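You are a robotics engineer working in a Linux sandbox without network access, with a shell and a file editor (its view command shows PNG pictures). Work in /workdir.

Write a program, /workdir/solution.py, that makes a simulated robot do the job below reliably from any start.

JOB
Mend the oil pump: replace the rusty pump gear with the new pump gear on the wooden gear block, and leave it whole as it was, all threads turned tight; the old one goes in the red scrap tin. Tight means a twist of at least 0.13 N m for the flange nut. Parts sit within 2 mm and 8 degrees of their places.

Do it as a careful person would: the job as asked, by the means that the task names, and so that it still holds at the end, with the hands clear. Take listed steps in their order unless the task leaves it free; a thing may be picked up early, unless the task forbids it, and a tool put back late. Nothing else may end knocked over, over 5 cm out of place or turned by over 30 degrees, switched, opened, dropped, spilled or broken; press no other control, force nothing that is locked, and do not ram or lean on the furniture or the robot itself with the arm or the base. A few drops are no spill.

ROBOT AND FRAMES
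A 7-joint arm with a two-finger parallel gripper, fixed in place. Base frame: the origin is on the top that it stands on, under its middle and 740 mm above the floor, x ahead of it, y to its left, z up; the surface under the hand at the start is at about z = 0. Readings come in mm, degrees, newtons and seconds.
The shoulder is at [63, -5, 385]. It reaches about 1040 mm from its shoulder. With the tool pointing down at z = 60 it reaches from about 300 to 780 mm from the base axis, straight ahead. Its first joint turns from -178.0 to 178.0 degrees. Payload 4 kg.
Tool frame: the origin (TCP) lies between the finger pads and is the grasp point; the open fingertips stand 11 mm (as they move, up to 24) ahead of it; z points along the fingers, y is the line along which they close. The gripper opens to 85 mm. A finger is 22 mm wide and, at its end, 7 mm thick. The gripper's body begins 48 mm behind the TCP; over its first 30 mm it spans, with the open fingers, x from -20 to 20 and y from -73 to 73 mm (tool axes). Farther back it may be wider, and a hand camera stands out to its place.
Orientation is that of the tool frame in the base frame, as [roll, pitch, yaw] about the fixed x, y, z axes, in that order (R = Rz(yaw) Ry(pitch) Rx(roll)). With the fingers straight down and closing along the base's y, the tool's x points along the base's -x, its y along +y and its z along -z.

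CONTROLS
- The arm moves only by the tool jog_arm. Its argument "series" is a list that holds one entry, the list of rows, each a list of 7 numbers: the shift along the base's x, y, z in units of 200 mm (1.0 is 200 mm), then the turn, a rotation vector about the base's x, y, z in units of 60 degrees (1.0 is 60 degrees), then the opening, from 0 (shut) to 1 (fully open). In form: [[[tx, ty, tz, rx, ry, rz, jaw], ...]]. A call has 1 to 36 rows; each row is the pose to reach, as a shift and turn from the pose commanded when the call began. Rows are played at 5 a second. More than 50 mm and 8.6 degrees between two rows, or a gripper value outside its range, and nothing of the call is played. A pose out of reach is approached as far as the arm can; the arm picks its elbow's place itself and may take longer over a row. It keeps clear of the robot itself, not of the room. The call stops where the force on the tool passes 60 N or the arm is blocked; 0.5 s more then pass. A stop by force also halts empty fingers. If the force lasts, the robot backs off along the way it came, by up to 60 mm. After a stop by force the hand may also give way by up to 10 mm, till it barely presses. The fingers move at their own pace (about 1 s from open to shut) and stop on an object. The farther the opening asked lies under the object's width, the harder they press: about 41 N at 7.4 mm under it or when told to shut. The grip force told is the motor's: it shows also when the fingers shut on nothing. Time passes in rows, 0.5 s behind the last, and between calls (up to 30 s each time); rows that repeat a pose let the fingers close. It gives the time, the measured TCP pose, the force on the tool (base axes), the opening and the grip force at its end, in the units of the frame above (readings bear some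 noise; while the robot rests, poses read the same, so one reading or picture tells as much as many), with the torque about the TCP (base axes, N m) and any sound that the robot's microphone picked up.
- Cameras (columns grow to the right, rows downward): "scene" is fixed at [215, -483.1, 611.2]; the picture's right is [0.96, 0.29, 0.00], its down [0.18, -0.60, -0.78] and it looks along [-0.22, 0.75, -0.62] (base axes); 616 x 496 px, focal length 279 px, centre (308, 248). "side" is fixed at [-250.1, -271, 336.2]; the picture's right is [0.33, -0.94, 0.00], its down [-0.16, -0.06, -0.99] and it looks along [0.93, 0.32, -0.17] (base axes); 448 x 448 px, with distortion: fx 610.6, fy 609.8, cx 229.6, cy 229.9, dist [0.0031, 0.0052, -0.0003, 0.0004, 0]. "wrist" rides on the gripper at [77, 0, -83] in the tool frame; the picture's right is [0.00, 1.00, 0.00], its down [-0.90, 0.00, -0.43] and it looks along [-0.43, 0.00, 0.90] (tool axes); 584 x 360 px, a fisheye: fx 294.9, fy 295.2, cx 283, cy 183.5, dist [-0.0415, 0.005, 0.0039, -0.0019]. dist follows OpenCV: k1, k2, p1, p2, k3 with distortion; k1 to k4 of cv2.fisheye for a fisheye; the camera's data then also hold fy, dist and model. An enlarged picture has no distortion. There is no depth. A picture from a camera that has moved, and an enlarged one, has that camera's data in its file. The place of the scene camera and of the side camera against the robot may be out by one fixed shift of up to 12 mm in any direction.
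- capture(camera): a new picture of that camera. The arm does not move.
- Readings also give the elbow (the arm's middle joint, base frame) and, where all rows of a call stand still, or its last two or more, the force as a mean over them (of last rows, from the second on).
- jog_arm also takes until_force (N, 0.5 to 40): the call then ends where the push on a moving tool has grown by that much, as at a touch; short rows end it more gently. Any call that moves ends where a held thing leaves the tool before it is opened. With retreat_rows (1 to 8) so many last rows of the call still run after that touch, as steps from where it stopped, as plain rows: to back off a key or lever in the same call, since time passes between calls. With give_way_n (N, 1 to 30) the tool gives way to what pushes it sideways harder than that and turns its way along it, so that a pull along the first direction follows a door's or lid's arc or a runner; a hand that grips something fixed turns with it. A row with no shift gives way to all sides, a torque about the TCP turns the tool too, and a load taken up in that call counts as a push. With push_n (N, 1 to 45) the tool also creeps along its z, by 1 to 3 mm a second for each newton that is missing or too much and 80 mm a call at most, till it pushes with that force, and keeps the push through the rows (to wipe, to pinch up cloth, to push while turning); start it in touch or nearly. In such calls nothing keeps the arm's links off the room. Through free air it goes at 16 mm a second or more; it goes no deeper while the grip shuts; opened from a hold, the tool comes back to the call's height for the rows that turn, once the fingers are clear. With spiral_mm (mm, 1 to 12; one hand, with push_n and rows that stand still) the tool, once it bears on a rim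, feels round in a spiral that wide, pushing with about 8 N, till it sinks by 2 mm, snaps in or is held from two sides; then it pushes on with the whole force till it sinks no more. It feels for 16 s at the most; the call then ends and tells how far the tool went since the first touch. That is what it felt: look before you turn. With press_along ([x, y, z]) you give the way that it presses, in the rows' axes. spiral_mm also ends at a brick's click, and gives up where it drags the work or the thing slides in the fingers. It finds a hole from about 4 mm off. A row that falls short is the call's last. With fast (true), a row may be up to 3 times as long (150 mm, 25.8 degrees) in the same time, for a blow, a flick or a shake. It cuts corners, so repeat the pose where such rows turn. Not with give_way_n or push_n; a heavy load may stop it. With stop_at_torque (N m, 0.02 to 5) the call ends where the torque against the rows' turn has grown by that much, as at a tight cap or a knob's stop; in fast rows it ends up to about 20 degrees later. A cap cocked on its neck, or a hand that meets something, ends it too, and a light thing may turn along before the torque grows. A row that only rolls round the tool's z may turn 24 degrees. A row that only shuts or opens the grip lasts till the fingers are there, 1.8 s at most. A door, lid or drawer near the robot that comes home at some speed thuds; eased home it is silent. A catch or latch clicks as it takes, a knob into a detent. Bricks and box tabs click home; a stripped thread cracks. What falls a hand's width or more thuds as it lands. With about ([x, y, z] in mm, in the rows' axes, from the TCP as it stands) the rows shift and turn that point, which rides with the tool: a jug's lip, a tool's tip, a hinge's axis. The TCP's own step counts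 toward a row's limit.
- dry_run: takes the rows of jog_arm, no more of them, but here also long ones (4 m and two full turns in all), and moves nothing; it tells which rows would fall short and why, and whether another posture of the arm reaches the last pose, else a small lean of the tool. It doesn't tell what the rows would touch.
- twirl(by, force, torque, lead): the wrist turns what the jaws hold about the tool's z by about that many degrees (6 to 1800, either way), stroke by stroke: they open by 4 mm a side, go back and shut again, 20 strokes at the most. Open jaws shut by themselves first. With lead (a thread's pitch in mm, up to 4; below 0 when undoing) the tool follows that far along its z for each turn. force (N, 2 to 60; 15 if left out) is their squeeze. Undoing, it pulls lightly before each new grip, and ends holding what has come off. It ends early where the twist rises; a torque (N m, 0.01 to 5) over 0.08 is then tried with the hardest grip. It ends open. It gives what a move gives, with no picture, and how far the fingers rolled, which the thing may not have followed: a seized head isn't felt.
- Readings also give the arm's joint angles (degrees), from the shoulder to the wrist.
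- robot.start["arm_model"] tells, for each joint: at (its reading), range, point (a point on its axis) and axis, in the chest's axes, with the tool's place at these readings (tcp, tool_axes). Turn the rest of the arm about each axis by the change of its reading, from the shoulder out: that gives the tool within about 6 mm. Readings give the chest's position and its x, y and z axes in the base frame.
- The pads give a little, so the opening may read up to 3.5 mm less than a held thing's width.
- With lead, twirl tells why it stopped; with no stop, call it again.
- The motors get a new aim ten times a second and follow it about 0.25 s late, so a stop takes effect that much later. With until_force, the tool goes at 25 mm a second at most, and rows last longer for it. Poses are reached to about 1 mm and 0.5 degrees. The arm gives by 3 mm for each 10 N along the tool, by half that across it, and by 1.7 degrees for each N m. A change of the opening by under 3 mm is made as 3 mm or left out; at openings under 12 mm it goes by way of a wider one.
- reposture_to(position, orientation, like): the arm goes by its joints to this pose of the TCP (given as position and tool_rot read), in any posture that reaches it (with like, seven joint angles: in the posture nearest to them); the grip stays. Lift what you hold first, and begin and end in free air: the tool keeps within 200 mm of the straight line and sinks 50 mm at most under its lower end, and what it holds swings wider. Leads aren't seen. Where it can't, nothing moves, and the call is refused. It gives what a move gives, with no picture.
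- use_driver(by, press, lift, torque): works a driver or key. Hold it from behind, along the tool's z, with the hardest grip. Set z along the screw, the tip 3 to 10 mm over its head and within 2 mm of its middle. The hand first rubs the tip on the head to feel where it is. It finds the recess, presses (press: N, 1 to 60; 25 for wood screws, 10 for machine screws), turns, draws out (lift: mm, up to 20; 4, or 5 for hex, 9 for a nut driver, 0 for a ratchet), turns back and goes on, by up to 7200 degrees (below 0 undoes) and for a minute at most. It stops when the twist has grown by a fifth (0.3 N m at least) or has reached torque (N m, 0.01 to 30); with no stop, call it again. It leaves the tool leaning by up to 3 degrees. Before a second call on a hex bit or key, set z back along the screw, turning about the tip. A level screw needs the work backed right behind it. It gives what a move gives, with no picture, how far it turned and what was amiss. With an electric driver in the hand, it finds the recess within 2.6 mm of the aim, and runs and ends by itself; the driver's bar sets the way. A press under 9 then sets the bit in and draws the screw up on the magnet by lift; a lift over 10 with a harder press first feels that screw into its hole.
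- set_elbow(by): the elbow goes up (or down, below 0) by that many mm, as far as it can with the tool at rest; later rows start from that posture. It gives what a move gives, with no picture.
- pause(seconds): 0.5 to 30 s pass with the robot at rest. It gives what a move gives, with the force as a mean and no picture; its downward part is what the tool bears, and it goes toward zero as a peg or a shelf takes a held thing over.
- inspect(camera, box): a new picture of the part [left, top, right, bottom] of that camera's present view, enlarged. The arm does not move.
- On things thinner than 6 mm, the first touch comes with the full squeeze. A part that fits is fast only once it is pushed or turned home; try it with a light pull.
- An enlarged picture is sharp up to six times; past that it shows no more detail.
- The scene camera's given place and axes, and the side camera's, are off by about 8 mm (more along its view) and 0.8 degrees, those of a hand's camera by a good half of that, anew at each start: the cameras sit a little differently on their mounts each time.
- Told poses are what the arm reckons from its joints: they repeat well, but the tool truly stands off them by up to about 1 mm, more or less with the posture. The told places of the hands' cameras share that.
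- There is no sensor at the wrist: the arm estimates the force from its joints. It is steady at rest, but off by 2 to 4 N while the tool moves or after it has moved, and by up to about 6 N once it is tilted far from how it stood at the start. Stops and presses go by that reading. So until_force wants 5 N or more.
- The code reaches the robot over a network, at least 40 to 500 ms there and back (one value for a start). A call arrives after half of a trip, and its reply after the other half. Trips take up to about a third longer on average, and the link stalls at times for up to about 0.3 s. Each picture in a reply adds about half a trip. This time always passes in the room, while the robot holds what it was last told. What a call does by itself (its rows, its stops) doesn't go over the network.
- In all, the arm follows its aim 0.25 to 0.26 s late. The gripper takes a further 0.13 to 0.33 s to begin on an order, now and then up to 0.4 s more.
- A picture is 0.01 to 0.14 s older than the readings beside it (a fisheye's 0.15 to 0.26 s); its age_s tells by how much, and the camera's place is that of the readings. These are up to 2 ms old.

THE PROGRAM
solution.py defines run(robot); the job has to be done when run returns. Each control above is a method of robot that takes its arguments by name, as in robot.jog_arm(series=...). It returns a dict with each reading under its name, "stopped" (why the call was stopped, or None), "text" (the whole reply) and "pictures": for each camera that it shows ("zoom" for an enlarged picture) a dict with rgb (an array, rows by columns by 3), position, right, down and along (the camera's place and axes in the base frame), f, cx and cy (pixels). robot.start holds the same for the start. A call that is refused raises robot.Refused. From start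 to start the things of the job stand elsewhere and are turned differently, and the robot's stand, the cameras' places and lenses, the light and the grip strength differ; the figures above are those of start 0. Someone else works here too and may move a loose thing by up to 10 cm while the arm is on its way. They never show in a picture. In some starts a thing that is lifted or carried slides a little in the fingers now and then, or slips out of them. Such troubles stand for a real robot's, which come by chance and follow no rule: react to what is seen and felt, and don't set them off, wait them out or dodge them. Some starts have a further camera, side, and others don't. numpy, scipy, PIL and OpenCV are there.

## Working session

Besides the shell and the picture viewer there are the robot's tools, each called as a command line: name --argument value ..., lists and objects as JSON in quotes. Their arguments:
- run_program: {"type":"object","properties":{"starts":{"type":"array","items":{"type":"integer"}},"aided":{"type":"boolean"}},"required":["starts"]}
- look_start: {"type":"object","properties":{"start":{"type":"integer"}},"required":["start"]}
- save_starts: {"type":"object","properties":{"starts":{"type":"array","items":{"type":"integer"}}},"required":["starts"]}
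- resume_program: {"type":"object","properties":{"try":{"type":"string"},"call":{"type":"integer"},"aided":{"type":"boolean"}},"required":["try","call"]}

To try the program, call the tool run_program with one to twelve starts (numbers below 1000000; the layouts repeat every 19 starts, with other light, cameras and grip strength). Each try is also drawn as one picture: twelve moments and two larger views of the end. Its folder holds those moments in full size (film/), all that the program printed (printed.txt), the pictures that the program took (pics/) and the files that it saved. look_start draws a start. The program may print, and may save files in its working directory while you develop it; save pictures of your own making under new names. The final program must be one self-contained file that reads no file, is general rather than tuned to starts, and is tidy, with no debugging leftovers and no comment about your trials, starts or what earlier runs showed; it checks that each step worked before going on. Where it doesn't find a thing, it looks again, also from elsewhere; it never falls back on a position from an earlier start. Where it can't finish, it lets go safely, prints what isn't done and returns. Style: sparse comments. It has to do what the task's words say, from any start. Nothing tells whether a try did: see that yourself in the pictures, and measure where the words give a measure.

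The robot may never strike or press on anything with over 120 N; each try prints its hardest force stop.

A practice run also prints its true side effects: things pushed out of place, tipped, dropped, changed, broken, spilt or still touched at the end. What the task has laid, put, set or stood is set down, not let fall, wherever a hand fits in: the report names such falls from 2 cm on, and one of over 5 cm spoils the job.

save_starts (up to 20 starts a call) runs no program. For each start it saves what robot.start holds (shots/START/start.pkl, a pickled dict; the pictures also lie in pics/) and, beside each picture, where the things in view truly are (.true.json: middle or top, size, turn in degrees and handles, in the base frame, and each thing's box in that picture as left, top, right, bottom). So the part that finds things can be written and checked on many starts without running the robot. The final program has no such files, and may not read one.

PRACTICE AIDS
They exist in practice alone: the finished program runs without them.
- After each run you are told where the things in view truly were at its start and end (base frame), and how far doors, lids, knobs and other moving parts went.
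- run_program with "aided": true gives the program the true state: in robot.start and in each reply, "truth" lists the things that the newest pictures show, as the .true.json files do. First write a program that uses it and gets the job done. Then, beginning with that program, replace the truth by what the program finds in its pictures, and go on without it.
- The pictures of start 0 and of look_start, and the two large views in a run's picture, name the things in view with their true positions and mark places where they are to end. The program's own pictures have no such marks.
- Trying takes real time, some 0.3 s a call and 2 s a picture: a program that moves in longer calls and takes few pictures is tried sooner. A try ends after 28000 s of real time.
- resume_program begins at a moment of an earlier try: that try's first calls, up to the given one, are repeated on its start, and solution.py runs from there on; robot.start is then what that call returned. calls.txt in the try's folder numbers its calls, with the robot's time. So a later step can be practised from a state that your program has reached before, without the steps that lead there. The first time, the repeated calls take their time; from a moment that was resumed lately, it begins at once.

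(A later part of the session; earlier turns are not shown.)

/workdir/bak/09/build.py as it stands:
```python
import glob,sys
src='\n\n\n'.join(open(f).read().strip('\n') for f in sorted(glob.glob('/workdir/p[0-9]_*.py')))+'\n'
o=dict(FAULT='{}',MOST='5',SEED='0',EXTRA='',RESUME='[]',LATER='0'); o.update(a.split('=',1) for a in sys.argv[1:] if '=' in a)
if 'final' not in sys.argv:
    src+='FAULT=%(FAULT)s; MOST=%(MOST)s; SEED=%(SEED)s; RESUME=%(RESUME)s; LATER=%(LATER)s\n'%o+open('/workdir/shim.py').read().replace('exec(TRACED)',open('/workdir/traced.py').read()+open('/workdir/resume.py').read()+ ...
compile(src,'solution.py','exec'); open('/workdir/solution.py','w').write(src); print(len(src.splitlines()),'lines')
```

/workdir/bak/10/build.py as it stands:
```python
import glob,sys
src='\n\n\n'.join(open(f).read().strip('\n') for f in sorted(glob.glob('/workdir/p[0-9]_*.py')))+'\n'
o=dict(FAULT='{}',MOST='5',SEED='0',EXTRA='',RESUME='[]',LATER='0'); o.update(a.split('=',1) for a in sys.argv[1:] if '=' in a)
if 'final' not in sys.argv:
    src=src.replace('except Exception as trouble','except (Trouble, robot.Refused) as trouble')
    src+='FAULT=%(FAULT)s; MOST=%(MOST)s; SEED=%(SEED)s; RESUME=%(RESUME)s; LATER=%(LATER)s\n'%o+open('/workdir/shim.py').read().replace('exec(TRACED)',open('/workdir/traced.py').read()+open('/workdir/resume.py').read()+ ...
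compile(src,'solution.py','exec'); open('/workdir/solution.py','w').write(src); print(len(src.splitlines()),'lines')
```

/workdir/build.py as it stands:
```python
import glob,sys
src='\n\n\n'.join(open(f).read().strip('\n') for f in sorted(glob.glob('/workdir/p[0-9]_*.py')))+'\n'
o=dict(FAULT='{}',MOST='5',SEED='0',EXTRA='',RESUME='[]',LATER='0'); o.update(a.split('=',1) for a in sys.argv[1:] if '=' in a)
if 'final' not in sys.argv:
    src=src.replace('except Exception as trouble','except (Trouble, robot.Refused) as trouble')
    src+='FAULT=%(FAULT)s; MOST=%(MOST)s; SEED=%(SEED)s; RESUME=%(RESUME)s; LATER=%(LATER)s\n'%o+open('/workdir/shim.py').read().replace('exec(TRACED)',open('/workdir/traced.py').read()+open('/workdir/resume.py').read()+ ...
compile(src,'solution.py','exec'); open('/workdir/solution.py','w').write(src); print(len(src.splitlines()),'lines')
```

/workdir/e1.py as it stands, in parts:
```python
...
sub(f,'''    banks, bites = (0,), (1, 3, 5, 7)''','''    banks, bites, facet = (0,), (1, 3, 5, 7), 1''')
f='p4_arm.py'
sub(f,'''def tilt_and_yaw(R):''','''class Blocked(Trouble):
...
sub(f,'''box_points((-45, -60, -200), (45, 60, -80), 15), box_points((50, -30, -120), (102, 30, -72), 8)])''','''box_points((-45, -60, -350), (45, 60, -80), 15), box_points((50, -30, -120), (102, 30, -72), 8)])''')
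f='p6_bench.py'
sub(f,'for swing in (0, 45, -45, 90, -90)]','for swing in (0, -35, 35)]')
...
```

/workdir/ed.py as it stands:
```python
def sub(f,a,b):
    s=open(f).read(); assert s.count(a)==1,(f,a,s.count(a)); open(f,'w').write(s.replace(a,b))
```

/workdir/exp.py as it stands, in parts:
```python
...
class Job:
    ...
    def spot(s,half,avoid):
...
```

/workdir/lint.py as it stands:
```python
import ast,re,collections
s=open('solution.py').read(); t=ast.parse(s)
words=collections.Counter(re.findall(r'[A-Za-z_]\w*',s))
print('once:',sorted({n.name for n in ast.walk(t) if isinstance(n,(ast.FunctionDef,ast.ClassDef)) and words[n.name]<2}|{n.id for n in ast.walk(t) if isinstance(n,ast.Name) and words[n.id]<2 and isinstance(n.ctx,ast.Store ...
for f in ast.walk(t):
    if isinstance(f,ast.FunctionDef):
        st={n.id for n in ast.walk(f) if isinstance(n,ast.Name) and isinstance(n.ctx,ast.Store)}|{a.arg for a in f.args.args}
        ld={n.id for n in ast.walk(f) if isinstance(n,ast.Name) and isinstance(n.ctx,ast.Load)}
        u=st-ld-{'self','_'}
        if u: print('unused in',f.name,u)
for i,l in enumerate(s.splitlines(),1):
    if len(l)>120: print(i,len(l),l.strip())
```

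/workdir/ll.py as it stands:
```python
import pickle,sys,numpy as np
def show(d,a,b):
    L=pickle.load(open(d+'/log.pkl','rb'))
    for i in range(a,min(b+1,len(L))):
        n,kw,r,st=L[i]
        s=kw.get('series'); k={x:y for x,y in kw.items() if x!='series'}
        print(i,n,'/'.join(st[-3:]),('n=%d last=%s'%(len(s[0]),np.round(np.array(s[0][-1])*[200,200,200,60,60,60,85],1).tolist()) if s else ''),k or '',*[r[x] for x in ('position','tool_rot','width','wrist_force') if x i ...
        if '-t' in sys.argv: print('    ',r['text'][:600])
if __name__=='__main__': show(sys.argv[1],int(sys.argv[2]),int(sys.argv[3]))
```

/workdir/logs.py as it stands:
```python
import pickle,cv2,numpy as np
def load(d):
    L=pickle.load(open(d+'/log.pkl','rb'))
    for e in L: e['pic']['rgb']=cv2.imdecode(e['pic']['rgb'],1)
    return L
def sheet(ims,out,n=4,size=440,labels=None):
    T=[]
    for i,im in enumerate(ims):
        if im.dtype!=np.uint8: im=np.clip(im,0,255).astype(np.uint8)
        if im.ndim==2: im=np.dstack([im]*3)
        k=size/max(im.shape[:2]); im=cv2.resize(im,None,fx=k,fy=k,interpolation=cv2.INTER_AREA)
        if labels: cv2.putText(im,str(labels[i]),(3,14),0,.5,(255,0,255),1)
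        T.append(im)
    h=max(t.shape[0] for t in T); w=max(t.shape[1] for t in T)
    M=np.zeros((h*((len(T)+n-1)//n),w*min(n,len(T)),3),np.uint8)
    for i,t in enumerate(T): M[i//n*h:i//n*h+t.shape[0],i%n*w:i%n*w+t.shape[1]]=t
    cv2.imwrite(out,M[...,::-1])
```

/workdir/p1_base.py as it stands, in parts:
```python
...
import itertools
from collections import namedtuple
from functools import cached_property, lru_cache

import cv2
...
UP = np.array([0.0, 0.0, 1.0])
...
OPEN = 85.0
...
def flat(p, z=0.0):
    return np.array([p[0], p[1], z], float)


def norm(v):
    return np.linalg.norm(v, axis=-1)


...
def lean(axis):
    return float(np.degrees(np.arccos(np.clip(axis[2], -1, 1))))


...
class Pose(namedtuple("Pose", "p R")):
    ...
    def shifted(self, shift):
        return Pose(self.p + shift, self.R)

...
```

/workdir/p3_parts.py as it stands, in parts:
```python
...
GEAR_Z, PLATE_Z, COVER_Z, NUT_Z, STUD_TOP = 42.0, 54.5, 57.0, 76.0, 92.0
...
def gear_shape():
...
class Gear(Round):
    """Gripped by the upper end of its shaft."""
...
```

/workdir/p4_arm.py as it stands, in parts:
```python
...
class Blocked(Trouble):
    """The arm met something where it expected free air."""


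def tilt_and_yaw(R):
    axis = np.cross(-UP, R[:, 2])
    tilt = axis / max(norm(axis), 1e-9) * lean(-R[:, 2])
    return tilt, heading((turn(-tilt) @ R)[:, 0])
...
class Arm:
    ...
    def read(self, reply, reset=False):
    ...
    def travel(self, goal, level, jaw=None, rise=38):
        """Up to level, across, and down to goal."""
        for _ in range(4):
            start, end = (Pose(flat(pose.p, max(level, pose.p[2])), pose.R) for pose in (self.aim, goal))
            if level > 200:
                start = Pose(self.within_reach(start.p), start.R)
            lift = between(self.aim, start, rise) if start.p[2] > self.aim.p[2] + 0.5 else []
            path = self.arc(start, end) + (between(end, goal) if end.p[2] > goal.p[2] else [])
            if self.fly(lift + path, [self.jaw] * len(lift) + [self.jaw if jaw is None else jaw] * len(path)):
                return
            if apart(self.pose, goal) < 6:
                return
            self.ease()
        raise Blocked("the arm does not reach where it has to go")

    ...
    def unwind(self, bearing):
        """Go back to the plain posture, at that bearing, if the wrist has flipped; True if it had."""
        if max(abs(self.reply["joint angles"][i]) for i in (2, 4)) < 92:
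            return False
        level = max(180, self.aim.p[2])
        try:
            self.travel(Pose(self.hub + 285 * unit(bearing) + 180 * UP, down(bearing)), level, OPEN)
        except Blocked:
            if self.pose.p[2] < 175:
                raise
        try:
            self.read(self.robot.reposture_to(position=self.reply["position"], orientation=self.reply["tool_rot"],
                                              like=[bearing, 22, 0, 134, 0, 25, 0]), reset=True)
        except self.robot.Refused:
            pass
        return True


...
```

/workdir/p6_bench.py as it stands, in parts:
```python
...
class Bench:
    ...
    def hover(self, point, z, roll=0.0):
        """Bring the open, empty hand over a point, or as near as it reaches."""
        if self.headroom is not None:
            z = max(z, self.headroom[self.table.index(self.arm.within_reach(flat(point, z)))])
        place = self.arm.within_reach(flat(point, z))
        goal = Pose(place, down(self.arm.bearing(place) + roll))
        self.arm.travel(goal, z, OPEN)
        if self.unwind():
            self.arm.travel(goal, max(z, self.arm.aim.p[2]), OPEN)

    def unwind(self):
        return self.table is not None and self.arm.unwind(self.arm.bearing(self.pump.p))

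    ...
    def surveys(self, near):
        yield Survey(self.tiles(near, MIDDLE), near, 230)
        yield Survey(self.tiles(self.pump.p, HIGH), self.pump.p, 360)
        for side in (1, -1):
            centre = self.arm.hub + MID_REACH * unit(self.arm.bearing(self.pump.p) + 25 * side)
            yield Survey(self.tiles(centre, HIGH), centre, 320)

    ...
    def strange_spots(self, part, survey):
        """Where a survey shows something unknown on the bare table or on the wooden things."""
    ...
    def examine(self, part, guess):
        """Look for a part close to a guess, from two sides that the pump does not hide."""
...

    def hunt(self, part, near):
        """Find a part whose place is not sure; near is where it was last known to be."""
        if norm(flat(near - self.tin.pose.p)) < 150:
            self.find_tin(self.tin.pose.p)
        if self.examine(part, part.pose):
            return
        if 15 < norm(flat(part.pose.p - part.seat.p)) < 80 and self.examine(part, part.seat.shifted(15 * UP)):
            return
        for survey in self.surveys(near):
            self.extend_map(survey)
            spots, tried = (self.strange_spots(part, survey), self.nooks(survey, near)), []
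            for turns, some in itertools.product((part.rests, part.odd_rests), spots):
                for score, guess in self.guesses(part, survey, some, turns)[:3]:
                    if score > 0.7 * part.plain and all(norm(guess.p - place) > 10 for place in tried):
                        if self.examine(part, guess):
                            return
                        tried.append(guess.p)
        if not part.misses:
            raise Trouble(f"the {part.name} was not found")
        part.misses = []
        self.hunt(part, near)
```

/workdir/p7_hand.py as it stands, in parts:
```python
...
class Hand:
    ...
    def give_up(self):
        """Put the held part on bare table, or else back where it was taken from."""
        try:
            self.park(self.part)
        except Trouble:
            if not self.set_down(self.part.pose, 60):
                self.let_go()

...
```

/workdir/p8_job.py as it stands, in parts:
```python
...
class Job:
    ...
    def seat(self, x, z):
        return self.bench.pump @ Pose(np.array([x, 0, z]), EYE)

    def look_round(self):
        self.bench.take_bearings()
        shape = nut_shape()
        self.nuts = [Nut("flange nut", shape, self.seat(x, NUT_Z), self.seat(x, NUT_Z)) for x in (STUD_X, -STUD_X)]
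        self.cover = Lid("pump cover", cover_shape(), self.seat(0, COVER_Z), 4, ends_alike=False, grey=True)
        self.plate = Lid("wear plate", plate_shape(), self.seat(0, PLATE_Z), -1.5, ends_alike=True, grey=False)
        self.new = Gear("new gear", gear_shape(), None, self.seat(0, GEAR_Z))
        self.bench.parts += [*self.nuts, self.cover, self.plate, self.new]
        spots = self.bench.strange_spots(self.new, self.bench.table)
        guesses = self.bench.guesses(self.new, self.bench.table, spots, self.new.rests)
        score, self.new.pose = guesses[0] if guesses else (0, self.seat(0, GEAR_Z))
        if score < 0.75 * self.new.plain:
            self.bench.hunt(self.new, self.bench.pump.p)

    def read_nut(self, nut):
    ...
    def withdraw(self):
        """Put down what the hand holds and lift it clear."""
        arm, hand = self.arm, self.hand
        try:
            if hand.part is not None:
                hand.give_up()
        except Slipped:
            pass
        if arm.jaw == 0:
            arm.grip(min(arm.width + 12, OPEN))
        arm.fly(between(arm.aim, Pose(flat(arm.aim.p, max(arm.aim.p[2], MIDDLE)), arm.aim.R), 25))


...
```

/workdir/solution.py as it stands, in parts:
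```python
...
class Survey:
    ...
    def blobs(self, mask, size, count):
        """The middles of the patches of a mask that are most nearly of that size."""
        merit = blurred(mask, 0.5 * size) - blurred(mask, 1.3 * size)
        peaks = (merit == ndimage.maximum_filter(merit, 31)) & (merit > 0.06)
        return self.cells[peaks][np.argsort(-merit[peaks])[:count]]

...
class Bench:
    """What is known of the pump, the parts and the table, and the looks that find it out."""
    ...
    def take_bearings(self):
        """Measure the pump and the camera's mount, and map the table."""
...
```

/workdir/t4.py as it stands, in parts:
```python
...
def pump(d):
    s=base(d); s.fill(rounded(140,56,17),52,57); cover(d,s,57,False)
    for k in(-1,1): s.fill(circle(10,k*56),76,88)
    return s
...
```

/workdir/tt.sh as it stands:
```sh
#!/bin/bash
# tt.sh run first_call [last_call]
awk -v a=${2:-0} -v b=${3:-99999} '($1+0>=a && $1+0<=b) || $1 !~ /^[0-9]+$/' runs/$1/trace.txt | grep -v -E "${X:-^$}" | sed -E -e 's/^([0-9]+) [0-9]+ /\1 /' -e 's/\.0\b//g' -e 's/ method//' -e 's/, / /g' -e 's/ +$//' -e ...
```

run_program --starts '[4,7,8,17]' --aided true

```text
start 4: the program ran to its end; ended at 967 s after 440 calls; force stops 0; side effects: none; picture: runs/041_start4/film.png
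truly, at the start (base frame, mm): pump gear middle [354.0, 558.0, 28.0], turned 17.0 degrees; brass wear plate middle [240.0, 530.0, 55.0], turned -90.0 degrees; pump cover middle [240.0, 530.0, 69.0], turned -90.0 degrees; flange nut middle [240.0, 586.0, 82.0], turned -90.0 degrees; flange nut middle [240.0, 474.0, 82.0], turned -90.0 degrees; scrap top [365.0, 428.0, 4.0], turned -91.0 degrees; oil pump leaflet middle [538.0, 469.0, 133.0], turned -93.0 degrees; red scrap tin middle [365.0, 428.0, 18.0], turned -91.0 degrees; wooden gear block middle [210.0, 360.0, 13.0], turned -90.0 degrees; black lock washer middle [275.0, 240.0, 19.0], turned 53.0 degrees; distance sleeve middle [190.0, 240.0, 15.0], turned 20.0 degrees; red-ringed gear middle [360.0, 155.0, 22.0], turned -68.0 degrees; needle bearing middle [275.0, 155.0, 22.0], turned -79.0 degrees; left gear board middle [275.0, 155.0, 9.0], turned -90.0 degrees; yellow-ringed gear middle [190.0, 155.0, 18.0], turned 9.0 degrees
truly, at the end (base frame, mm): pump gear middle [240.0, 512.0, 42.0], turned 36.0 degrees; brass wear plate middle [240.0, 530.0, 55.0], turned -90.0 degrees; pump cover middle [240.0, 530.0, 69.0], turned -90.0 degrees; flange nut middle [240.0, 586.0, 82.0], turned 57.0 degrees; flange nut middle [240.0, 474.0, 82.0], turned 64.0 degrees; rusty pump gear middle [364.0, 429.0, 32.0], turned -88.0 degrees; scrap top [365.0, 428.0, 4.0], turned -91.0 degrees; wooden gear block middle [210.0, 359.0, 13.0], turned -90.0 degrees; red scrap tin middle [365.0, 428.0, 18.0], turned -91.0 degrees; black lock washer middle [275.0, 240.0, 19.0], turned 53.0 degrees; distance sleeve middle [190.0, 240.0, 15.0], turned 20.0 degrees; oil pump leaflet middle [538.0, 469.0, 133.0], turned -93.0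 degrees; ribbed wooden rest middle [275.0, 740.0, 8.0], turned -90.0 degrees; needle bearing middle [275.0, 155.0, 22.0], turned -79.0 degrees; yellow-ringed gear middle [190.0, 155.0, 18.0], turned 9.0 degrees; left gear board middle [275.0, 155.0, 9.0], turned -90.0 degrees
The pump is mended.

start 7: the program ran to its end; ended at 1102 s after 452 calls; force stops 0; side effects: none; picture: runs/041_start7/film.png
truly, at the start (base frame, mm): pump gear middle [149.0, 574.0, 28.0], turned 116.0 degrees; brass wear plate middle [240.0, 630.0, 55.0], turned -90.0 degrees; pump cover middle [240.0, 630.0, 69.0], turned -90.0 degrees; flange nut middle [240.0, 686.0, 82.0], turned -90.0 degrees; flange nut middle [240.0, 574.0, 82.0], turned -90.0 degrees; scrap top [332.0, 469.0, 4.0], turned -78.0 degrees; wooden gear block middle [210.0, 460.0, 13.0], turned -90.0 degrees; distance sleeve middle [190.0, 340.0, 15.0], turned 20.0 degrees; black lock washer middle [275.0, 340.0, 19.0], turned 53.0 degrees; red scrap tin middle [332.0, 469.0, 18.0], turned -78.0 degrees; yellow-ringed gear middle [190.0, 255.0, 18.0], turned 9.0 degrees; needle bearing middle [275.0, 255.0, 22.0], turned -79.0 degrees; left gear board middle [275.0, 255.0, 9.0], turned -90.0 degrees
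truly, at the end (base frame, mm): pump gear middle [240.0, 612.0, 42.0], turned 143.0 degrees; brass wear plate middle [240.0, 630.0, 55.0], turned -90.0 degrees; pump cover middle [240.0, 630.0, 69.0], turned -90.0 degrees; flange nut middle [240.0, 686.0, 82.0], turned 59.0 degrees; flange nut middle [240.0, 574.0, 82.0], turned 59.0 degrees; rusty pump gear middle [334.0, 468.0, 32.0], turned -86.0 degrees; scrap top [332.0, 469.0, 4.0], turned -78.0 degrees; wooden gear block middle [210.0, 460.0, 13.0], turned -90.0 degrees; red scrap tin middle [332.0, 469.0, 18.0], turned -78.0 degrees; black lock washer middle [275.0, 340.0, 19.0], turned 53.0 degrees; distance sleeve middle [190.0, 340.0, 15.0], turned 20.0 degrees; oil pump leaflet middle [526.0, 713.0, 133.0], turned -84.0 degrees; ribbed wooden rest middle [275.0, 840.0, 8.0], turned -90.0 degrees; needle bearing middle [275.0, 255.0, 22.0], turned -79.0 degrees; yellow-ringed gear middle [190.0, 255.0, 18.0], turned 9.0 degrees; left gear board middle [275.0, 255.0, 9.0], turned -90.0 degrees
The pump is mended.

start 8: the program ran to its end; ended at 954 s after 448 calls; force stops 0; side effects: none; picture: runs/041_start8/film.png
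truly, at the start (base frame, mm): pump gear middle [333.0, 155.0, 28.0], turned -108.0 degrees; brass wear plate middle [320.0, 240.0, 55.0], turned 0.0 degrees; pump cover middle [320.0, 240.0, 69.0], turned 0.0 degrees; flange nut middle [264.0, 240.0, 82.0], turned 0.0 degrees; flange nut middle [376.0, 240.0, 82.0], turned 0.0 degrees; scrap top [464.0, 357.0, 4.0], turned -8.0 degrees; red scrap tin middle [464.0, 357.0, 18.0], turned -8.0 degrees; wooden gear block middle [490.0, 210.0, 13.0], turned 0.0 degrees; black lock washer middle [610.0, 275.0, 19.0], turned 143.0 degrees; oil pump leaflet middle [269.0, 536.0, 133.0], turned 2.0 degrees; distance sleeve middle [610.0, 190.0, 15.0], turned 110.0 degrees; needle bearing middle [695.0, 275.0, 22.0], turned 11.0 degrees; red-ringed gear middle [695.0, 360.0, 22.0], turned 22.0 degrees; left gear board middle [695.0, 275.0, 9.0], turned 0.0 degrees; yellow-ringed gear middle [695.0, 190.0, 18.0], turned 99.0 degrees
truly, at the end (base frame, mm): pump gear middle [338.0, 240.0, 42.0], turned -127.0 degrees; brass wear plate middle [320.0, 241.0, 55.0], turned 0.0 degrees; pump cover middle [320.0, 240.0, 69.0], turned 0.0 degrees; flange nut middle [264.0, 240.0, 82.0], turned 161.0 degrees; flange nut middle [376.0, 240.0, 82.0], turned 161.0 degrees; rusty pump gear middle [465.0, 357.0, 32.0], turned 19.0 degrees; scrap top [464.0, 357.0, 4.0], turned -8.0 degrees; ribbed wooden rest middle [110.0, 275.0, 8.0], turned 0.0 degrees; wooden gear block middle [490.0, 210.0, 13.0], turned 0.0 degrees; red scrap tin middle [464.0, 357.0, 18.0], turned -8.0 degrees; oil pump leaflet middle [269.0, 536.0, 133.0], turned 2.0 degrees; black lock washer middle [610.0, 275.0, 19.0], turned 143.0 degrees; distance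 sleeve middle [610.0, 190.0, 15.0], turned 110.0 degrees
The pump is mended.

start 17: the program ran to its end; ended at 213 s after 140 calls; force stops 0; side effects: none; picture: runs/041_start17/film.png
truly, at the start (base frame, mm): pump gear middle [372.0, 85.0, 28.0], turned 130.0 degrees; brass wear plate middle [270.0, 240.0, 55.0], turned 0.0 degrees; pump cover middle [270.0, 240.0, 69.0], turned 0.0 degrees; flange nut middle [214.0, 240.0, 82.0], turned 0.0 degrees; flange nut middle [326.0, 240.0, 82.0], turned 0.0 degrees; scrap top [414.0, 343.0, 4.0], turned -13.0 degrees; oil pump leaflet middle [280.0, 542.0, 133.0], turned -4.0 degrees; red scrap tin middle [414.0, 343.0, 18.0], turned -13.0 degrees; wooden gear block middle [440.0, 210.0, 13.0], turned 0.0 degrees; ribbed wooden rest middle [60.0, 275.0, 8.0], turned 0.0 degrees; black lock washer middle [560.0, 275.0, 19.0], turned 143.0 degrees
truly, at the end (base frame, mm): pump gear middle [440.0, 211.0, 36.0], turned 130.0 degrees; brass wear plate middle [270.0, 240.0, 55.0], turned 0.0 degrees; pump cover middle [270.0, 240.0, 69.0], turned 0.0 degrees; flange nut middle [214.0, 240.0, 82.0], turned 0.0 degrees; flange nut middle [326.0, 240.0, 82.0], turned 0.0 degrees; scrap top [414.0, 343.0, 4.0], turned -13.0 degrees; ribbed wooden rest middle [60.0, 275.0, 8.0], turned 0.0 degrees
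Stopped: the arm does not reach where it has to go. Not done: finding the pump, taking off the first nut, taking off the second nut, taking off the cover, taking off the wear plate, scrapping the rusty gear, fitting the new gear, fitting the wear plate, fitting the cover, tightening the first nut, tightening the second nut.
```

```bash
cd /workdir && for s in 4 7 8 17; do echo == $s; ./tt.sh 041_start$s 0 | awk '/PRELUDE/{p=1} p' | grep -E "PRELUDE|guesses|hunt|examine|new gear|raised|see_tin|tiles" | head -22 | cut -c1-220; done; python ll.py runs/041_start17 128 140
```

```text
== 4
66 ==== PRELUDE DONE T(349.4 392.8 329.5 y-180 l0) T(348.9 392.3 329.3 y180 l0)
84 tiles [241.3 532.3 0] 330.00
97 see_tin True P(365.9 428 0 y88 l0)
97 guesses 5 60 0.18 P(218.5 319.6 34.6 y-56 l51) 0.10 P(13.7 216.2 16.5 y85.4 l50) 0.06 P(368.7 650.5 21.3 y55.7 l83) 0.18
97 hunt new gear [239.9 530 0]
101  examine P(218.5 319.6 34.6 y-56 l51) False P(218.5 319.6 34.6 y-56 l51) true(210 360 36 y18 l0) 0.20
116  tiles [239.9 530 0] 220.00
116  guesses 5 60 0.19 P(199.6 513.5 77 y90 l90) 0.19 P(185.9 308.3 47.1 y-63.6 l49) 0.17 P(285.4 291.1 30.6 y-66.8 l50) 0.19
116  guesses 18 60 0.45 P(210.3 360.1 36.8 y16.8 l1) 0.20 P(246 608.2 100.8 y167.7 l86) 0.20 P(348 360.9 40.2 y-69.1 l50) 0.45
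120  examine P(210.3 360.1 36.8 y16.8 l1) True P(210.5 359.8 35.7 y17.5 l1) true(210 360 36 y18 l0) 0.51
252  see_tin True P(364.9 429 0 y88 l0)
257 transfer new gear
263  straighten new gear
278  insert raised Slipped()
280  hunt wear plate [91 352.5 2.5]
284  examine P(91 352.5 2.5 y119.7 l0) True P(88.9 349.3 2.4 y120 l0) true(89 349 3 y-60 l0) 0.83
300 examine P(239.9 530 54.5 y89.8 l0) True P(240.2 530 54.5 y89.6 l1) true(240 530 55 y-90 l0) 0.79
316 examine P(239.9 530 57 y89.8 l0) True P(240 530.3 56.8 y89.5 l1) true(240 530 69 y-90 l0) 0.77
369  hunt flange nut [119.9 420 0]
373  examine P(119.9 420 0 y30.5 l0) False P(119.9 420 0 y30.5 l0) true(166 481 6 y92 l0) true(240 586 82 y57 l0) 0.03
388  tiles [119.9 420 0] 220.00
388  guesses 5 72 0.62 P(166.5 480.6 0.3 y30.8 l4) 0.62 P(166.5 480.6 0.3 y30.8 l4) 0.24 P(180.1 341 30.9 y90.7 l91) 0.62
== 7
64 ==== PRELUDE DONE T(77.8 496.3 313.8 y-180 l0) T(77.3 496.3 313.5 y-180 l0)
82 tiles [243.6 631.6 0] 330.00
108 tiles [6.3 605 0] 330.00
110 see_tin True P(332.3 469 0 y104 l0)
110 guesses 5 60 0.12 P(387 497.3 36.6 y79.5 l81) 0.06 P(663 343 18.6 y148.8 l52) 0.06 P(404.3 415.3 37.1 y86.5 l86) 0.12
110 hunt new gear [239.3 630 0]
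114  examine P(387 497.3 36.6 y79.5 l81) False P(387 497.3 36.6 y79.5 l81) true(211 460 36 y116 l0) 0.17
129  tiles [239.3 630 0] 220.00
129  guesses 5 60 0.21 P(439.2 647.2 41.8 y-171.9 l93) 0.18 P(198.2 611.8 78.2 y87.8 l89) 0.16 P(230.9 486.9 33.2 y97 l93) 0.21
129  guesses 19 60 0.42 P(211.6 461.9 38.8 y7.1 l1) 0.20 P(241.5 708.9 91 y164.8 l86) 0.19 P(274.6 539.9 33.5 y-101.3 l96) 0.42
133  examine P(211.6 461.9 38.8 y7.1 l1) True P(210.8 460.7 36.6 y7.9 l1) true(211 460 36 y116 l0) 0.50
265  see_tin True P(333.3 468 0 y104 l0)
270 transfer new gear
276  straighten new gear
295  insert raised Jammed()
301  hunt new gear [129.3 590 28]
305  examine P(129.3 590 28 y36.7 l0) True P(129.1 594.2 28 y30.5 l0) true(130 594 28 y138 l0) 0.45
311  straighten new gear
335 examine P(239.3 630 54.5 y89.9 l0) True P(239.3 630.1 54.9 y90.3 l1) true(240 630 55 y-90 l0) 0.75
351 examine P(239.3 630 57 y89.9 l0) True P(239.5 630.3 57.1 y90.2 l1) true(240 630 69 y-90 l0) 0.77
== 8
64 ==== PRELUDE DONE T(425.3 293.9 341.8 y180 l0) T(425.6 294.2 341.2 y180 l0)
82 tiles [316.2 240.6 0] 330.00
108 tiles [425.6 13.6 0] 330.00
110 see_tin True P(463.6 357.6 0 y172 l0)
110 guesses 5 60 0.14 P(299.5 -143.2 89.9 y-165.9 l61) 0.14 P(71.9 -175.6 21.3 y-142.4 l53) 0.11 P(526 309.5 41.2 y64.4 l84) 0.14
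110 hunt new gear [320.6 239.6 0]
114  examine P(299.5 -143.2 89.9 y-165.9 l61) False P(299.5 -143.2 89.9 y-165.9 l61) true(489 209 36 y-108 l0) 0.20
129  tiles [320.6 239.6 0] 220.00
129  guesses 5 60 0.19 P(565.1 209.2 29.7 y42.7 l49) 0.17 P(219.5 255.4 31.1 y-174.5 l55) 0.12 P(334.1 182 25.9 y-170.2 l96) 0.19
129  guesses 16 60 0.54 P(489.6 209.6 36.6 y35.3 l0) 0.51 P(489 210 37.6 y-0.8 l0) 0.20 P(305.7 278.5 79.4 y-179.2 l91) 0.54
133  examine P(489.6 209.6 36.6 y35.3 l0) True P(489.8 209.3 35.6 y35.7 l0) true(489 209 36 y-108 l0) 0.46
265  see_tin True P(464.6 356.6 0 y172 l0)
270 transfer new gear
276  straighten new gear
300 examine P(320.6 239.6 54.5 y-0.1 l0) True P(319.8 240.3 54.3 y-0.2 l0) true(320 241 55 y0 l0) 0.80
316 examine P(320.6 239.6 57 y-0.1 l0) True P(320.3 240.1 56.8 y-0 l0) true(320 240 69 y0 l0) 0.79
324  hunt flange nut [440.6 119.6 0]
328  examine P(441.2 120 -0 y-29.1 l0) False P(441.2 120 -0 y-29.1 l0) true(375 49 6 y148 l0) true(330 120 6 y151 l0) 0.04
343  tiles [440.6 119.6 0] 220.00
343  guesses 5 72 0.52 P(374.4 47.8 -0.3 y28.7 l5) 0.38 P(183.1 200.6 12.8 y30.4 l100) 0.31 P(512.1 240.9 17.6 y59.5 l100) 0.52
347  examine P(374.4 47.8 -0.3 y28.7 l5) True P(375.3 48.8 -0 y28 l0) true(375 49 6 y148 l0) 0.62
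== 17
79 ==== PRELUDE DONE T(279.3 359.8 356.2 y180 l0) T(279 359.7 355.5 y-180 l0)
97 tiles [264.5 233.5 0] 330.00
123 tiles [380.3 7.6 0] 330.00
125 see_tin True P(413.3 344.6 0 y168 l0)
125 guesses 5 60 0.13 P(-70 204.1 23.3 y-177.1 l91) 0.13 P(481.3 370 47 y22.2 l56) 0.07 P(310.4 -137.6 75.2 y-60.5 l39) 0.13
125 hunt new gear [270.3 239.6 -0]
139 hunt raised Blocked('the arm does not reach where it has to go')
128 jog_arm travel/fly/play n=2 last=[-1.7, -11.6, -12.2, 0.1, 0.2, 0.3, 85.0]  [-91.5, 245.4, 135.1] [-179.9, 0.0, 67.2] 85.1 [0.7, 0.1, 1.0]  
129 jog_arm ease/fly/play n=2 last=[-2.6, 4.3, 10.0, -0.0, -0.0, -0.0, 85.0]  [-94.5, 250.3, 146.3] [-179.9, -0.1, 67.2] 85.1 [0.2, 0.7, -1.8]  
130 jog_arm travel/fly/play n=2 last=[1.1, -9.5, -15.5, -0.1, -0.1, 0.3, 85.0]  [-93.7, 242.5, 133.8] [-179.9, 0.0, 67.2] 85.1 [-0.6, 1.1, -0.5]  
131 inspect examine/look/zoom  {'camera': 'wrist', 'box': [257, 126, 401, 269]}  
132 jog_arm travel/fly/play n=15 last=[0.6, -2.1, -3.8, 0.1, -0.1, 110.3, 85.0]  [-93.7, 242.7, 133.8] [-179.9, -0.1, 84.1] 85.1 [-0.5, 0.8, -1.4]  
133 jog_arm ease/fly/play n=2 last=[-2.7, 4.2, 10.0, -0.0, -0.0, 0.0, 85.0]  [-96.9, 246.9, 143.8] [-179.9, -0.1, 84.0] 85.1 [0.6, -0.1, -1.6]  
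134 jog_arm travel/fly/play n=13 last=[3.4, -6.5, -13.8, -0.0, -0.1, 93.4, 85.0]  [-94.5, 244.0, 137.9] [179.9, 0.2, 126.0] 85.1 [1.5, 0.1, -1.8]  
135 jog_arm ease/fly/play n=2 last=[-2.7, 4.2, 10.0, 0.0, 0.0, 0.0, 85.0]  [-97.6, 248.0, 147.4] [179.9, 0.2, 126.0] 85.1 [1.0, 0.5, -2.6]  
136 jog_arm travel/fly/play n=8 last=[4.2, -7.8, -17.8, 0.0, 0.2, 51.5, 85.0]  [-94.4, 242.2, 134.9] [179.9, 0.2, 163.9] 85.1 [-1.1, -0.3, 0.6]  
137 jog_arm ease/fly/play n=2 last=[-2.7, 4.2, 10.0, -0.0, 0.0, -0.0, 85.0]  [-97.6, 246.6, 144.9] [179.9, 0.1, 163.8] 85.1 [1.5, 0.9, -2.1]  
138 jog_arm travel/fly/play n=3 last=[4.1, -6.1, -14.9, -0.1, 0.2, 13.6, 85.0]  [-94.4, 241.8, 134.4] [-179.7, -0.2, 173.1] 85.1 [0.1, 2.6, -0.5]  
139 jog_arm ease/fly/play n=2 last=[-2.7, 4.2, 10.0, 0.1, -0.0, 0.0, 85.0]  [-97.1, 246.8, 144.4] [-179.8, -0.2, 173.0] 85.1 [2.1, 0.1, -1.2]  
140 jog_arm withdraw/fly/play n=5 last=[0.0, 0.0, 75.6, 0.0, 0.0, 0.0, 85.0]  [-96.9, 246.5, 219.8] [-179.8, -0.2, 173.0] 85.1 [0.7, 0.3, -2.0]  
```

```bash
cd /workdir && cat replay.py | head -40; cat > t47.py <<'E'
import pickle,sys,cv2,numpy as np
from logs import sheet
import solution as S
from solution import *
class R:
    class Refused(Exception): pass
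    def __init__(s,L,i): s.L=L; s.i=i; s.start=s.un(L[0][2])
    def un(s,r):
        r=dict(r)
        if r.get('pictures'): r['pictures']={k:dict(v,rgb=cv2.imdecode(v['rgb'],1)) for k,v in r['pictures'].items()}
        return r
    def __getattr__(s,n):
        def f(**k):
            s.i+=1; assert s.L[s.i][0]==n,(s.i,n,s.L[s.i][0]); return s.un(s.L[s.i][2])
        return f
def bench(run,i):
    L=pickle.load(open('runs/%s/log.pkl'%run,'rb')); b=Bench(R(L,i)); b.take_bearings()
    blk=[t for e in L for t in e[2].get('truth') or [] if t['name']=='wooden gear block']
    return b,(blk[0]['centre'] if blk else None)
if __name__=='__main__':
    ims=[]
    for run,i in (('041_start4',66),('041_start7',64),('041_start8',64),('041_start17',79)):
        b,blk=bench(run,i); t=b.table
        im=np.dstack([b.clutter*200,t.coloured*120,t.floor*120]).astype(np.uint8); ims.append(im)
        print(run,blk,[t.blobs(b.clutter,s,4)[:,:2].round().tolist() for s in (25,35)])
    sheet(ims,'v/a.png',4,330)
E
python build.py final; python t47.py
```

```text
"""offline: feed a logged run's replies to the program"""
import glob,pickle,sys,cv2,numpy as np
from logs import sheet
np.set_printoptions(suppress=True,precision=2,linewidth=200)
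for f in sorted(glob.glob('/workdir/p[0-9]_*.py')): exec(compile(open(f).read(),f,'exec'))
def unpack(r):
    r=dict(r)
    if r.get('pictures'): r['pictures']={k:dict(v,rgb=cv2.imdecode(v['rgb'],1)) for k,v in r['pictures'].items()}
    return r
class End(BaseException): pass
class Replay:
    Refused=KeyError
    def __init__(s,d,stop=None): s.L=pickle.load(open(d+'/log.pkl','rb')); s.start=unpack(s.L[0][2]); s.i=0; s.stop=stop or len(s.L)
    def __getattr__(s,name):
        def f(**kw):
            s.i+=1
            if s.i>=s.stop or s.L[s.i][0]!=name: raise End(s.i,name)
            return unpack(s.L[s.i][2])
        return f
def logview(L,i,mount):
    r=unpack(L[i][2]); j=max(k for k in range(i+1) if 'tool_rot' in L[k][2]); a=L[j][2]
    return View(list(r['pictures'].values())[0],mount,Pose(np.array(a['position']),Rotation.from_euler('xyz',a['tool_rot'],degrees=True).as_matrix()),a['width'])
def truth(L,i,name):
    for k in range(i,-1,-1):
        c=[t for t in L[k][2].get('truth') or [] if name in t['name']]
        if c: return c
def draw(v,*sp):
    im=v.rgb.copy()
    for shape,pose in sp:
        _,px,_=v.outline(shape,pose)
        for u,ok in zip(px,v.shows(px)): cv2.circle(im,tuple((u*16).clip(-1e5,1e5).astype(int).tolist()),12,(0,255,0) if ok else (255,0,0),-1,shift=4)
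    return im
1789 lines
041_start4 [210.0, 360.0, 13.0] [[[215.0, 369.0], [342.0, 682.0], [382.0, 256.0], [384.0, 180.0]], [[211.0, 368.0], [373.0, 245.0], [218.0, 794.0], [333.0, 690.0]]]
041_start7 [210.0, 460.0, 13.0] [[[210.0, 469.0], [211.0, 782.0], [212.0, 902.0], [340.0, 901.0]], [[211.0, 469.0], [332.0, 893.0], [219.0, 790.0], [332.0, 791.0]]]
041_start8 [490.0, 210.0, 13.0] [[[371.0, 637.0], [474.0, 200.0], [168.0, 211.0], [46.0, 341.0]], [[371.0, 636.0], [605.0, 373.0], [604.0, 179.0], [159.0, 220.0]]]
041_start17 [440.0, 210.0, 13.0] [[[425.0, 201.0], [-151.0, 151.0], [115.0, 210.0], [117.0, 341.0]], [[-170.0, 157.0], [108.0, 220.0], [553.0, 375.0], [109.0, 333.0]]]
```

View /workdir/v/a.png

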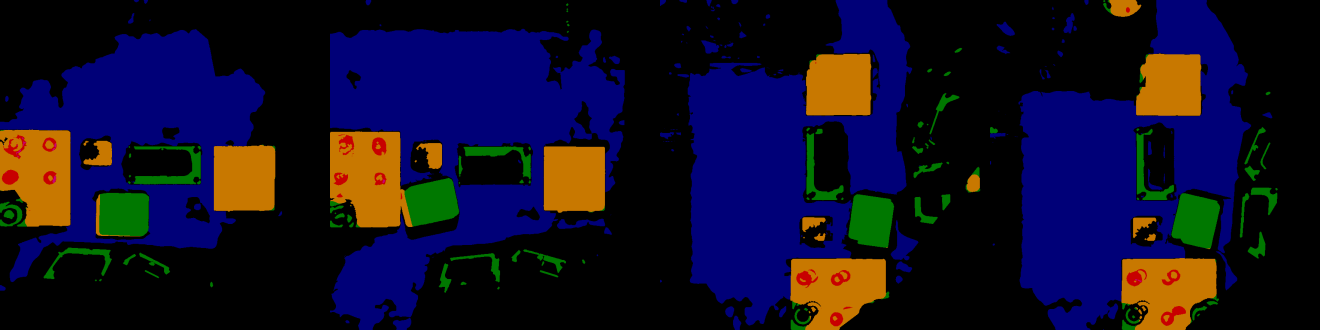

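```bash
cd /workdir && python - <<'E'
from ed import sub
sub('p1_base.py','''from collections import namedtuple
''','''from collections import namedtuple
from contextlib import suppress
''')
sub('p4_arm.py','''    """The arm met something where it expected free air."""
''','''    """The arm met something where it expected free air."""


class OutOfReach(Blocked):
    """The arm stays short of a pose."""
''')
sub('p4_arm.py','raise Blocked("the arm does not reach where it has to go")','raise OutOfReach("the arm does not reach where it has to go")')
sub('p4_arm.py','''        try:
            self.read(self.robot.reposture_to(position=self.reply["position"], orientation=self.reply["tool_rot"],
                                              like=[bearing, 22, 0, 134, 0, 25, 0]), reset=True)
        except self.robot.Refused:
            pass
''','''        with suppress(self.robot.Refused):
            self.read(self.robot.reposture_to(position=self.reply["position"], orientation=self.reply["tool_rot"],
                                              like=[bearing, 22, 0, 134, 0, 25, 0]), reset=True)
''')
sub('p6_bench.py','''        self.arm.travel(goal, z, OPEN)
        if self.unwind():
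            self.arm.travel(goal, max(z, self.arm.aim.p[2]), OPEN)
''','''        with suppress(OutOfReach):
            self.arm.travel(goal, z, OPEN)
        if self.unwind():
            with suppress(OutOfReach):
                self.arm.travel(goal, max(z, self.arm.aim.p[2]), OPEN)
''')
sub('p6_bench.py','''        if self.examine(part, part.pose):
            return
        if 15 < norm(flat(part.pose.p - part.seat.p)) < 80 and self.examine(part, part.seat.shifted(15 * UP)):
            return
        for survey in self.surveys(near):
''','''        if self.examine(part, part.pose):
            return
        if 15 < norm(flat(part.pose.p - part.seat.p)) < 80 and self.examine(part, part.seat.shifted(15 * UP)):
            return
        self.scour(part, near)

    def scour(self, part, near):
        """Search the table for a part, ever farther from a point."""
        for survey in self.surveys(near):
''')
sub('p8_job.py','''        spots = self.bench.strange_spots(self.new, self.bench.table)
        guesses = self.bench.guesses(self.new, self.bench.table, spots, self.new.rests)
        score, self.new.pose = guesses[0] if guesses else (0, self.seat(0, GEAR_Z))
        if score < 0.75 * self.new.plain:
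            self.bench.hunt(self.new, self.bench.pump.p)
''','''        self.bench.spot(self.new)
''')
sub('p6_bench.py','''    def hunt(self, part, near):
''','''    def spot(self, part):
        """Find a part for the first time, on a wooden block or on the bare table."""
        blocks = [(middle, 30) for middle in self.table.blobs(self.clutter, 25, 4)]
        guesses = self.guesses(part, self.table, blocks + self.strange_spots(part, self.table), part.rests)
        if guesses and guesses[0][0] > 0.75 * part.plain:
            part.pose = guesses[0][1]
        else:
            self.scour(part, self.pump.p)

    def hunt(self, part, near):
''')
sub('p8_job.py','''        try:
            if hand.part is not None:
                hand.give_up()
        except Slipped:
            pass
''','''        if hand.part is not None:
            with suppress(Slipped):
                hand.give_up()
''')
E
python build.py final; python lint.py; cat > t48.py <<'E'
from t47 import *
import glob
jobs=[('041_start4',66),('041_start7',64),('041_start8',64),('041_start17',79)]+[(d[5:],0) for d in sorted(glob.glob('runs/038_*')+glob.glob('runs/032_*'))]
for run,i in jobs[int(sys.argv[1])::2]:
    try: b,blk=bench(run,i)
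    except AssertionError as e: print(run,'replay differs',e); continue
    g=Gear('new gear',gear_shape(),None,b.pump); b.parts=[g]
    blocks=[(m,30) for m in b.table.blobs(b.clutter,25,4)]
    f=lambda sp:[(round(float(s),2),p.p.round().tolist(),round(lean(p.axis))) for s,p in b.guesses(g,b.table,sp,g.rests)[:2]]
    print(run,blk,'BLOCKS',f(blocks),'TABLE',f(b.strange_spots(g,b.table))[:1],flush=True)
E
(python t48.py 0 > v/g0.txt & python t48.py 1 > v/g1.txt; wait); cat v/g0.txt v/g1.txt
```

```text
1801 lines
once: ['__matmul__', 'run']
041_start4 [210.0, 360.0, 13.0] BLOCKS [(0.42, [210.0, 359.0, 36.0], 1), (0.27, [360.0, 200.0, 42.0], 49)] TABLE [(0.18, [219.0, 320.0, 35.0], 51)]
041_start8 [490.0, 210.0, 13.0] BLOCKS [(0.35, [489.0, 210.0, 39.0], 1), (0.19, [61.0, 336.0, 29.0], 51)] TABLE [(0.14, [299.0, -143.0, 90.0], 61)]
032_start80 [210.0, 360.0, 13.0] BLOCKS [(0.25, [221.0, 337.0, 16.0], 59), (0.22, [337.0, 670.0, 13.0], 80)] TABLE [(0.35, [354.0, 559.0, 27.0], 1)]
032_start82 [403.0, 106.0, 13.0] BLOCKS [(0.36, [703.0, 383.0, 63.0], 55), (0.26, [395.0, 85.0, 22.0], 61)] TABLE [(0.55, [442.0, 230.0, 29.0], 1)]
032_start84 [490.0, 210.0, 13.0] BLOCKS [(0.24, [58.0, 337.0, 23.0], 50), (0.11, [478.0, 196.0, 38.0], 60)] TABLE [(0.39, [333.0, 155.0, 28.0], 0)]
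032_start86 [233.0, 460.0, 13.0] BLOCKS [(0.21, [431.0, 624.0, 40.0], 90), (0.21, [-196.0, 99.0, 35.0], 90)] TABLE [(0.4, [189.0, 319.0, 28.0], 0)]
038_start100 None BLOCKS [(0.34, [705.0, 384.0, 61.0], 55), (0.28, [104.0, -136.0, 62.0], 55)] TABLE [(0.42, [508.0, 281.0, 27.0], 1)]
038_start102 None BLOCKS [(0.35, [216.0, 887.0, 35.0], 56), (0.23, [336.0, 768.0, 17.0], 80)] TABLE [(0.39, [148.0, 574.0, 28.0], 0)]
038_start104 None BLOCKS [(0.33, [886.0, -218.0, 36.0], 56), (0.21, [768.0, -336.0, 15.0], 81)] TABLE [(0.41, [536.0, -95.0, 28.0], 0)]
038_start106 None BLOCKS [(0.19, [-150.0, 215.0, 36.0], 80), (0.1, [419.0, 153.0, 32.0], 80)] TABLE [(0.35, [407.0, 73.0, 29.0], 1)]
041_start7 [210.0, 460.0, 13.0] BLOCKS [(0.3, [222.0, 879.0, 48.0], 55), (0.18, [243.0, 769.0, 12.0], 78)] TABLE [(0.12, [387.0, 497.0, 37.0], 81)]
041_start17 [440.0, 210.0, 13.0] BLOCKS [(0.25, [438.0, 213.0, 42.0], 1), (0.25, [-171.0, 130.0, 25.0], 89)] TABLE [(0.13, [-70.0, 204.0, 23.0], 91)]
032_start81 [403.0, 106.0, 13.0] BLOCKS [(0.14, [408.0, 129.0, 36.0], 89), (0.14, [292.0, 629.0, 41.0], 52)] TABLE [(0.46, [508.0, 281.0, 28.0], 0)]
032_start83 [210.0, 460.0, 13.0] BLOCKS [(0.34, [220.0, 885.0, 39.0], 57), (0.23, [337.0, 768.0, 15.0], 79)] TABLE [(0.42, [150.0, 574.0, 27.0], 1)]
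032_start85 [460.0, -210.0, 13.0] BLOCKS [(0.33, [887.0, -220.0, 37.0], 57), (0.24, [769.0, -338.0, 18.0], 81)] TABLE [(0.4, [538.0, -97.0, 28.0], 1)]
032_start87 [440.0, 160.0, 13.0] BLOCKS [(0.24, [8.0, 284.0, 29.0], 55), (0.19, [-140.0, 151.0, 42.0], 87)] TABLE [(0.33, [406.0, 74.0, 28.0], 1)]
038_start101 None BLOCKS [(0.28, [394.0, 85.0, 22.0], 59), (0.26, [187.0, -194.0, 34.0], 94)] TABLE [(0.56, [442.0, 231.0, 29.0], 1)]
038_start103 None BLOCKS [(0.26, [52.0, 337.0, 18.0], 52), (0.16, [566.0, 374.0, 32.0], 57)] TABLE [(0.41, [333.0, 155.0, 28.0], 1)]
038_start105 None BLOCKS [(0.21, [431.0, 625.0, 38.0], 97), (0.19, [-235.0, -54.0, 37.0], 90)] TABLE [(0.41, [190.0, 318.0, 28.0], 0)]
038_start107 None BLOCKS [(0.26, [52.0, 338.0, 18.0], 49), (0.17, [731.0, 372.0, 49.0], 48)] TABLE [(0.35, [492.0, 116.0, 28.0], 0)]
```

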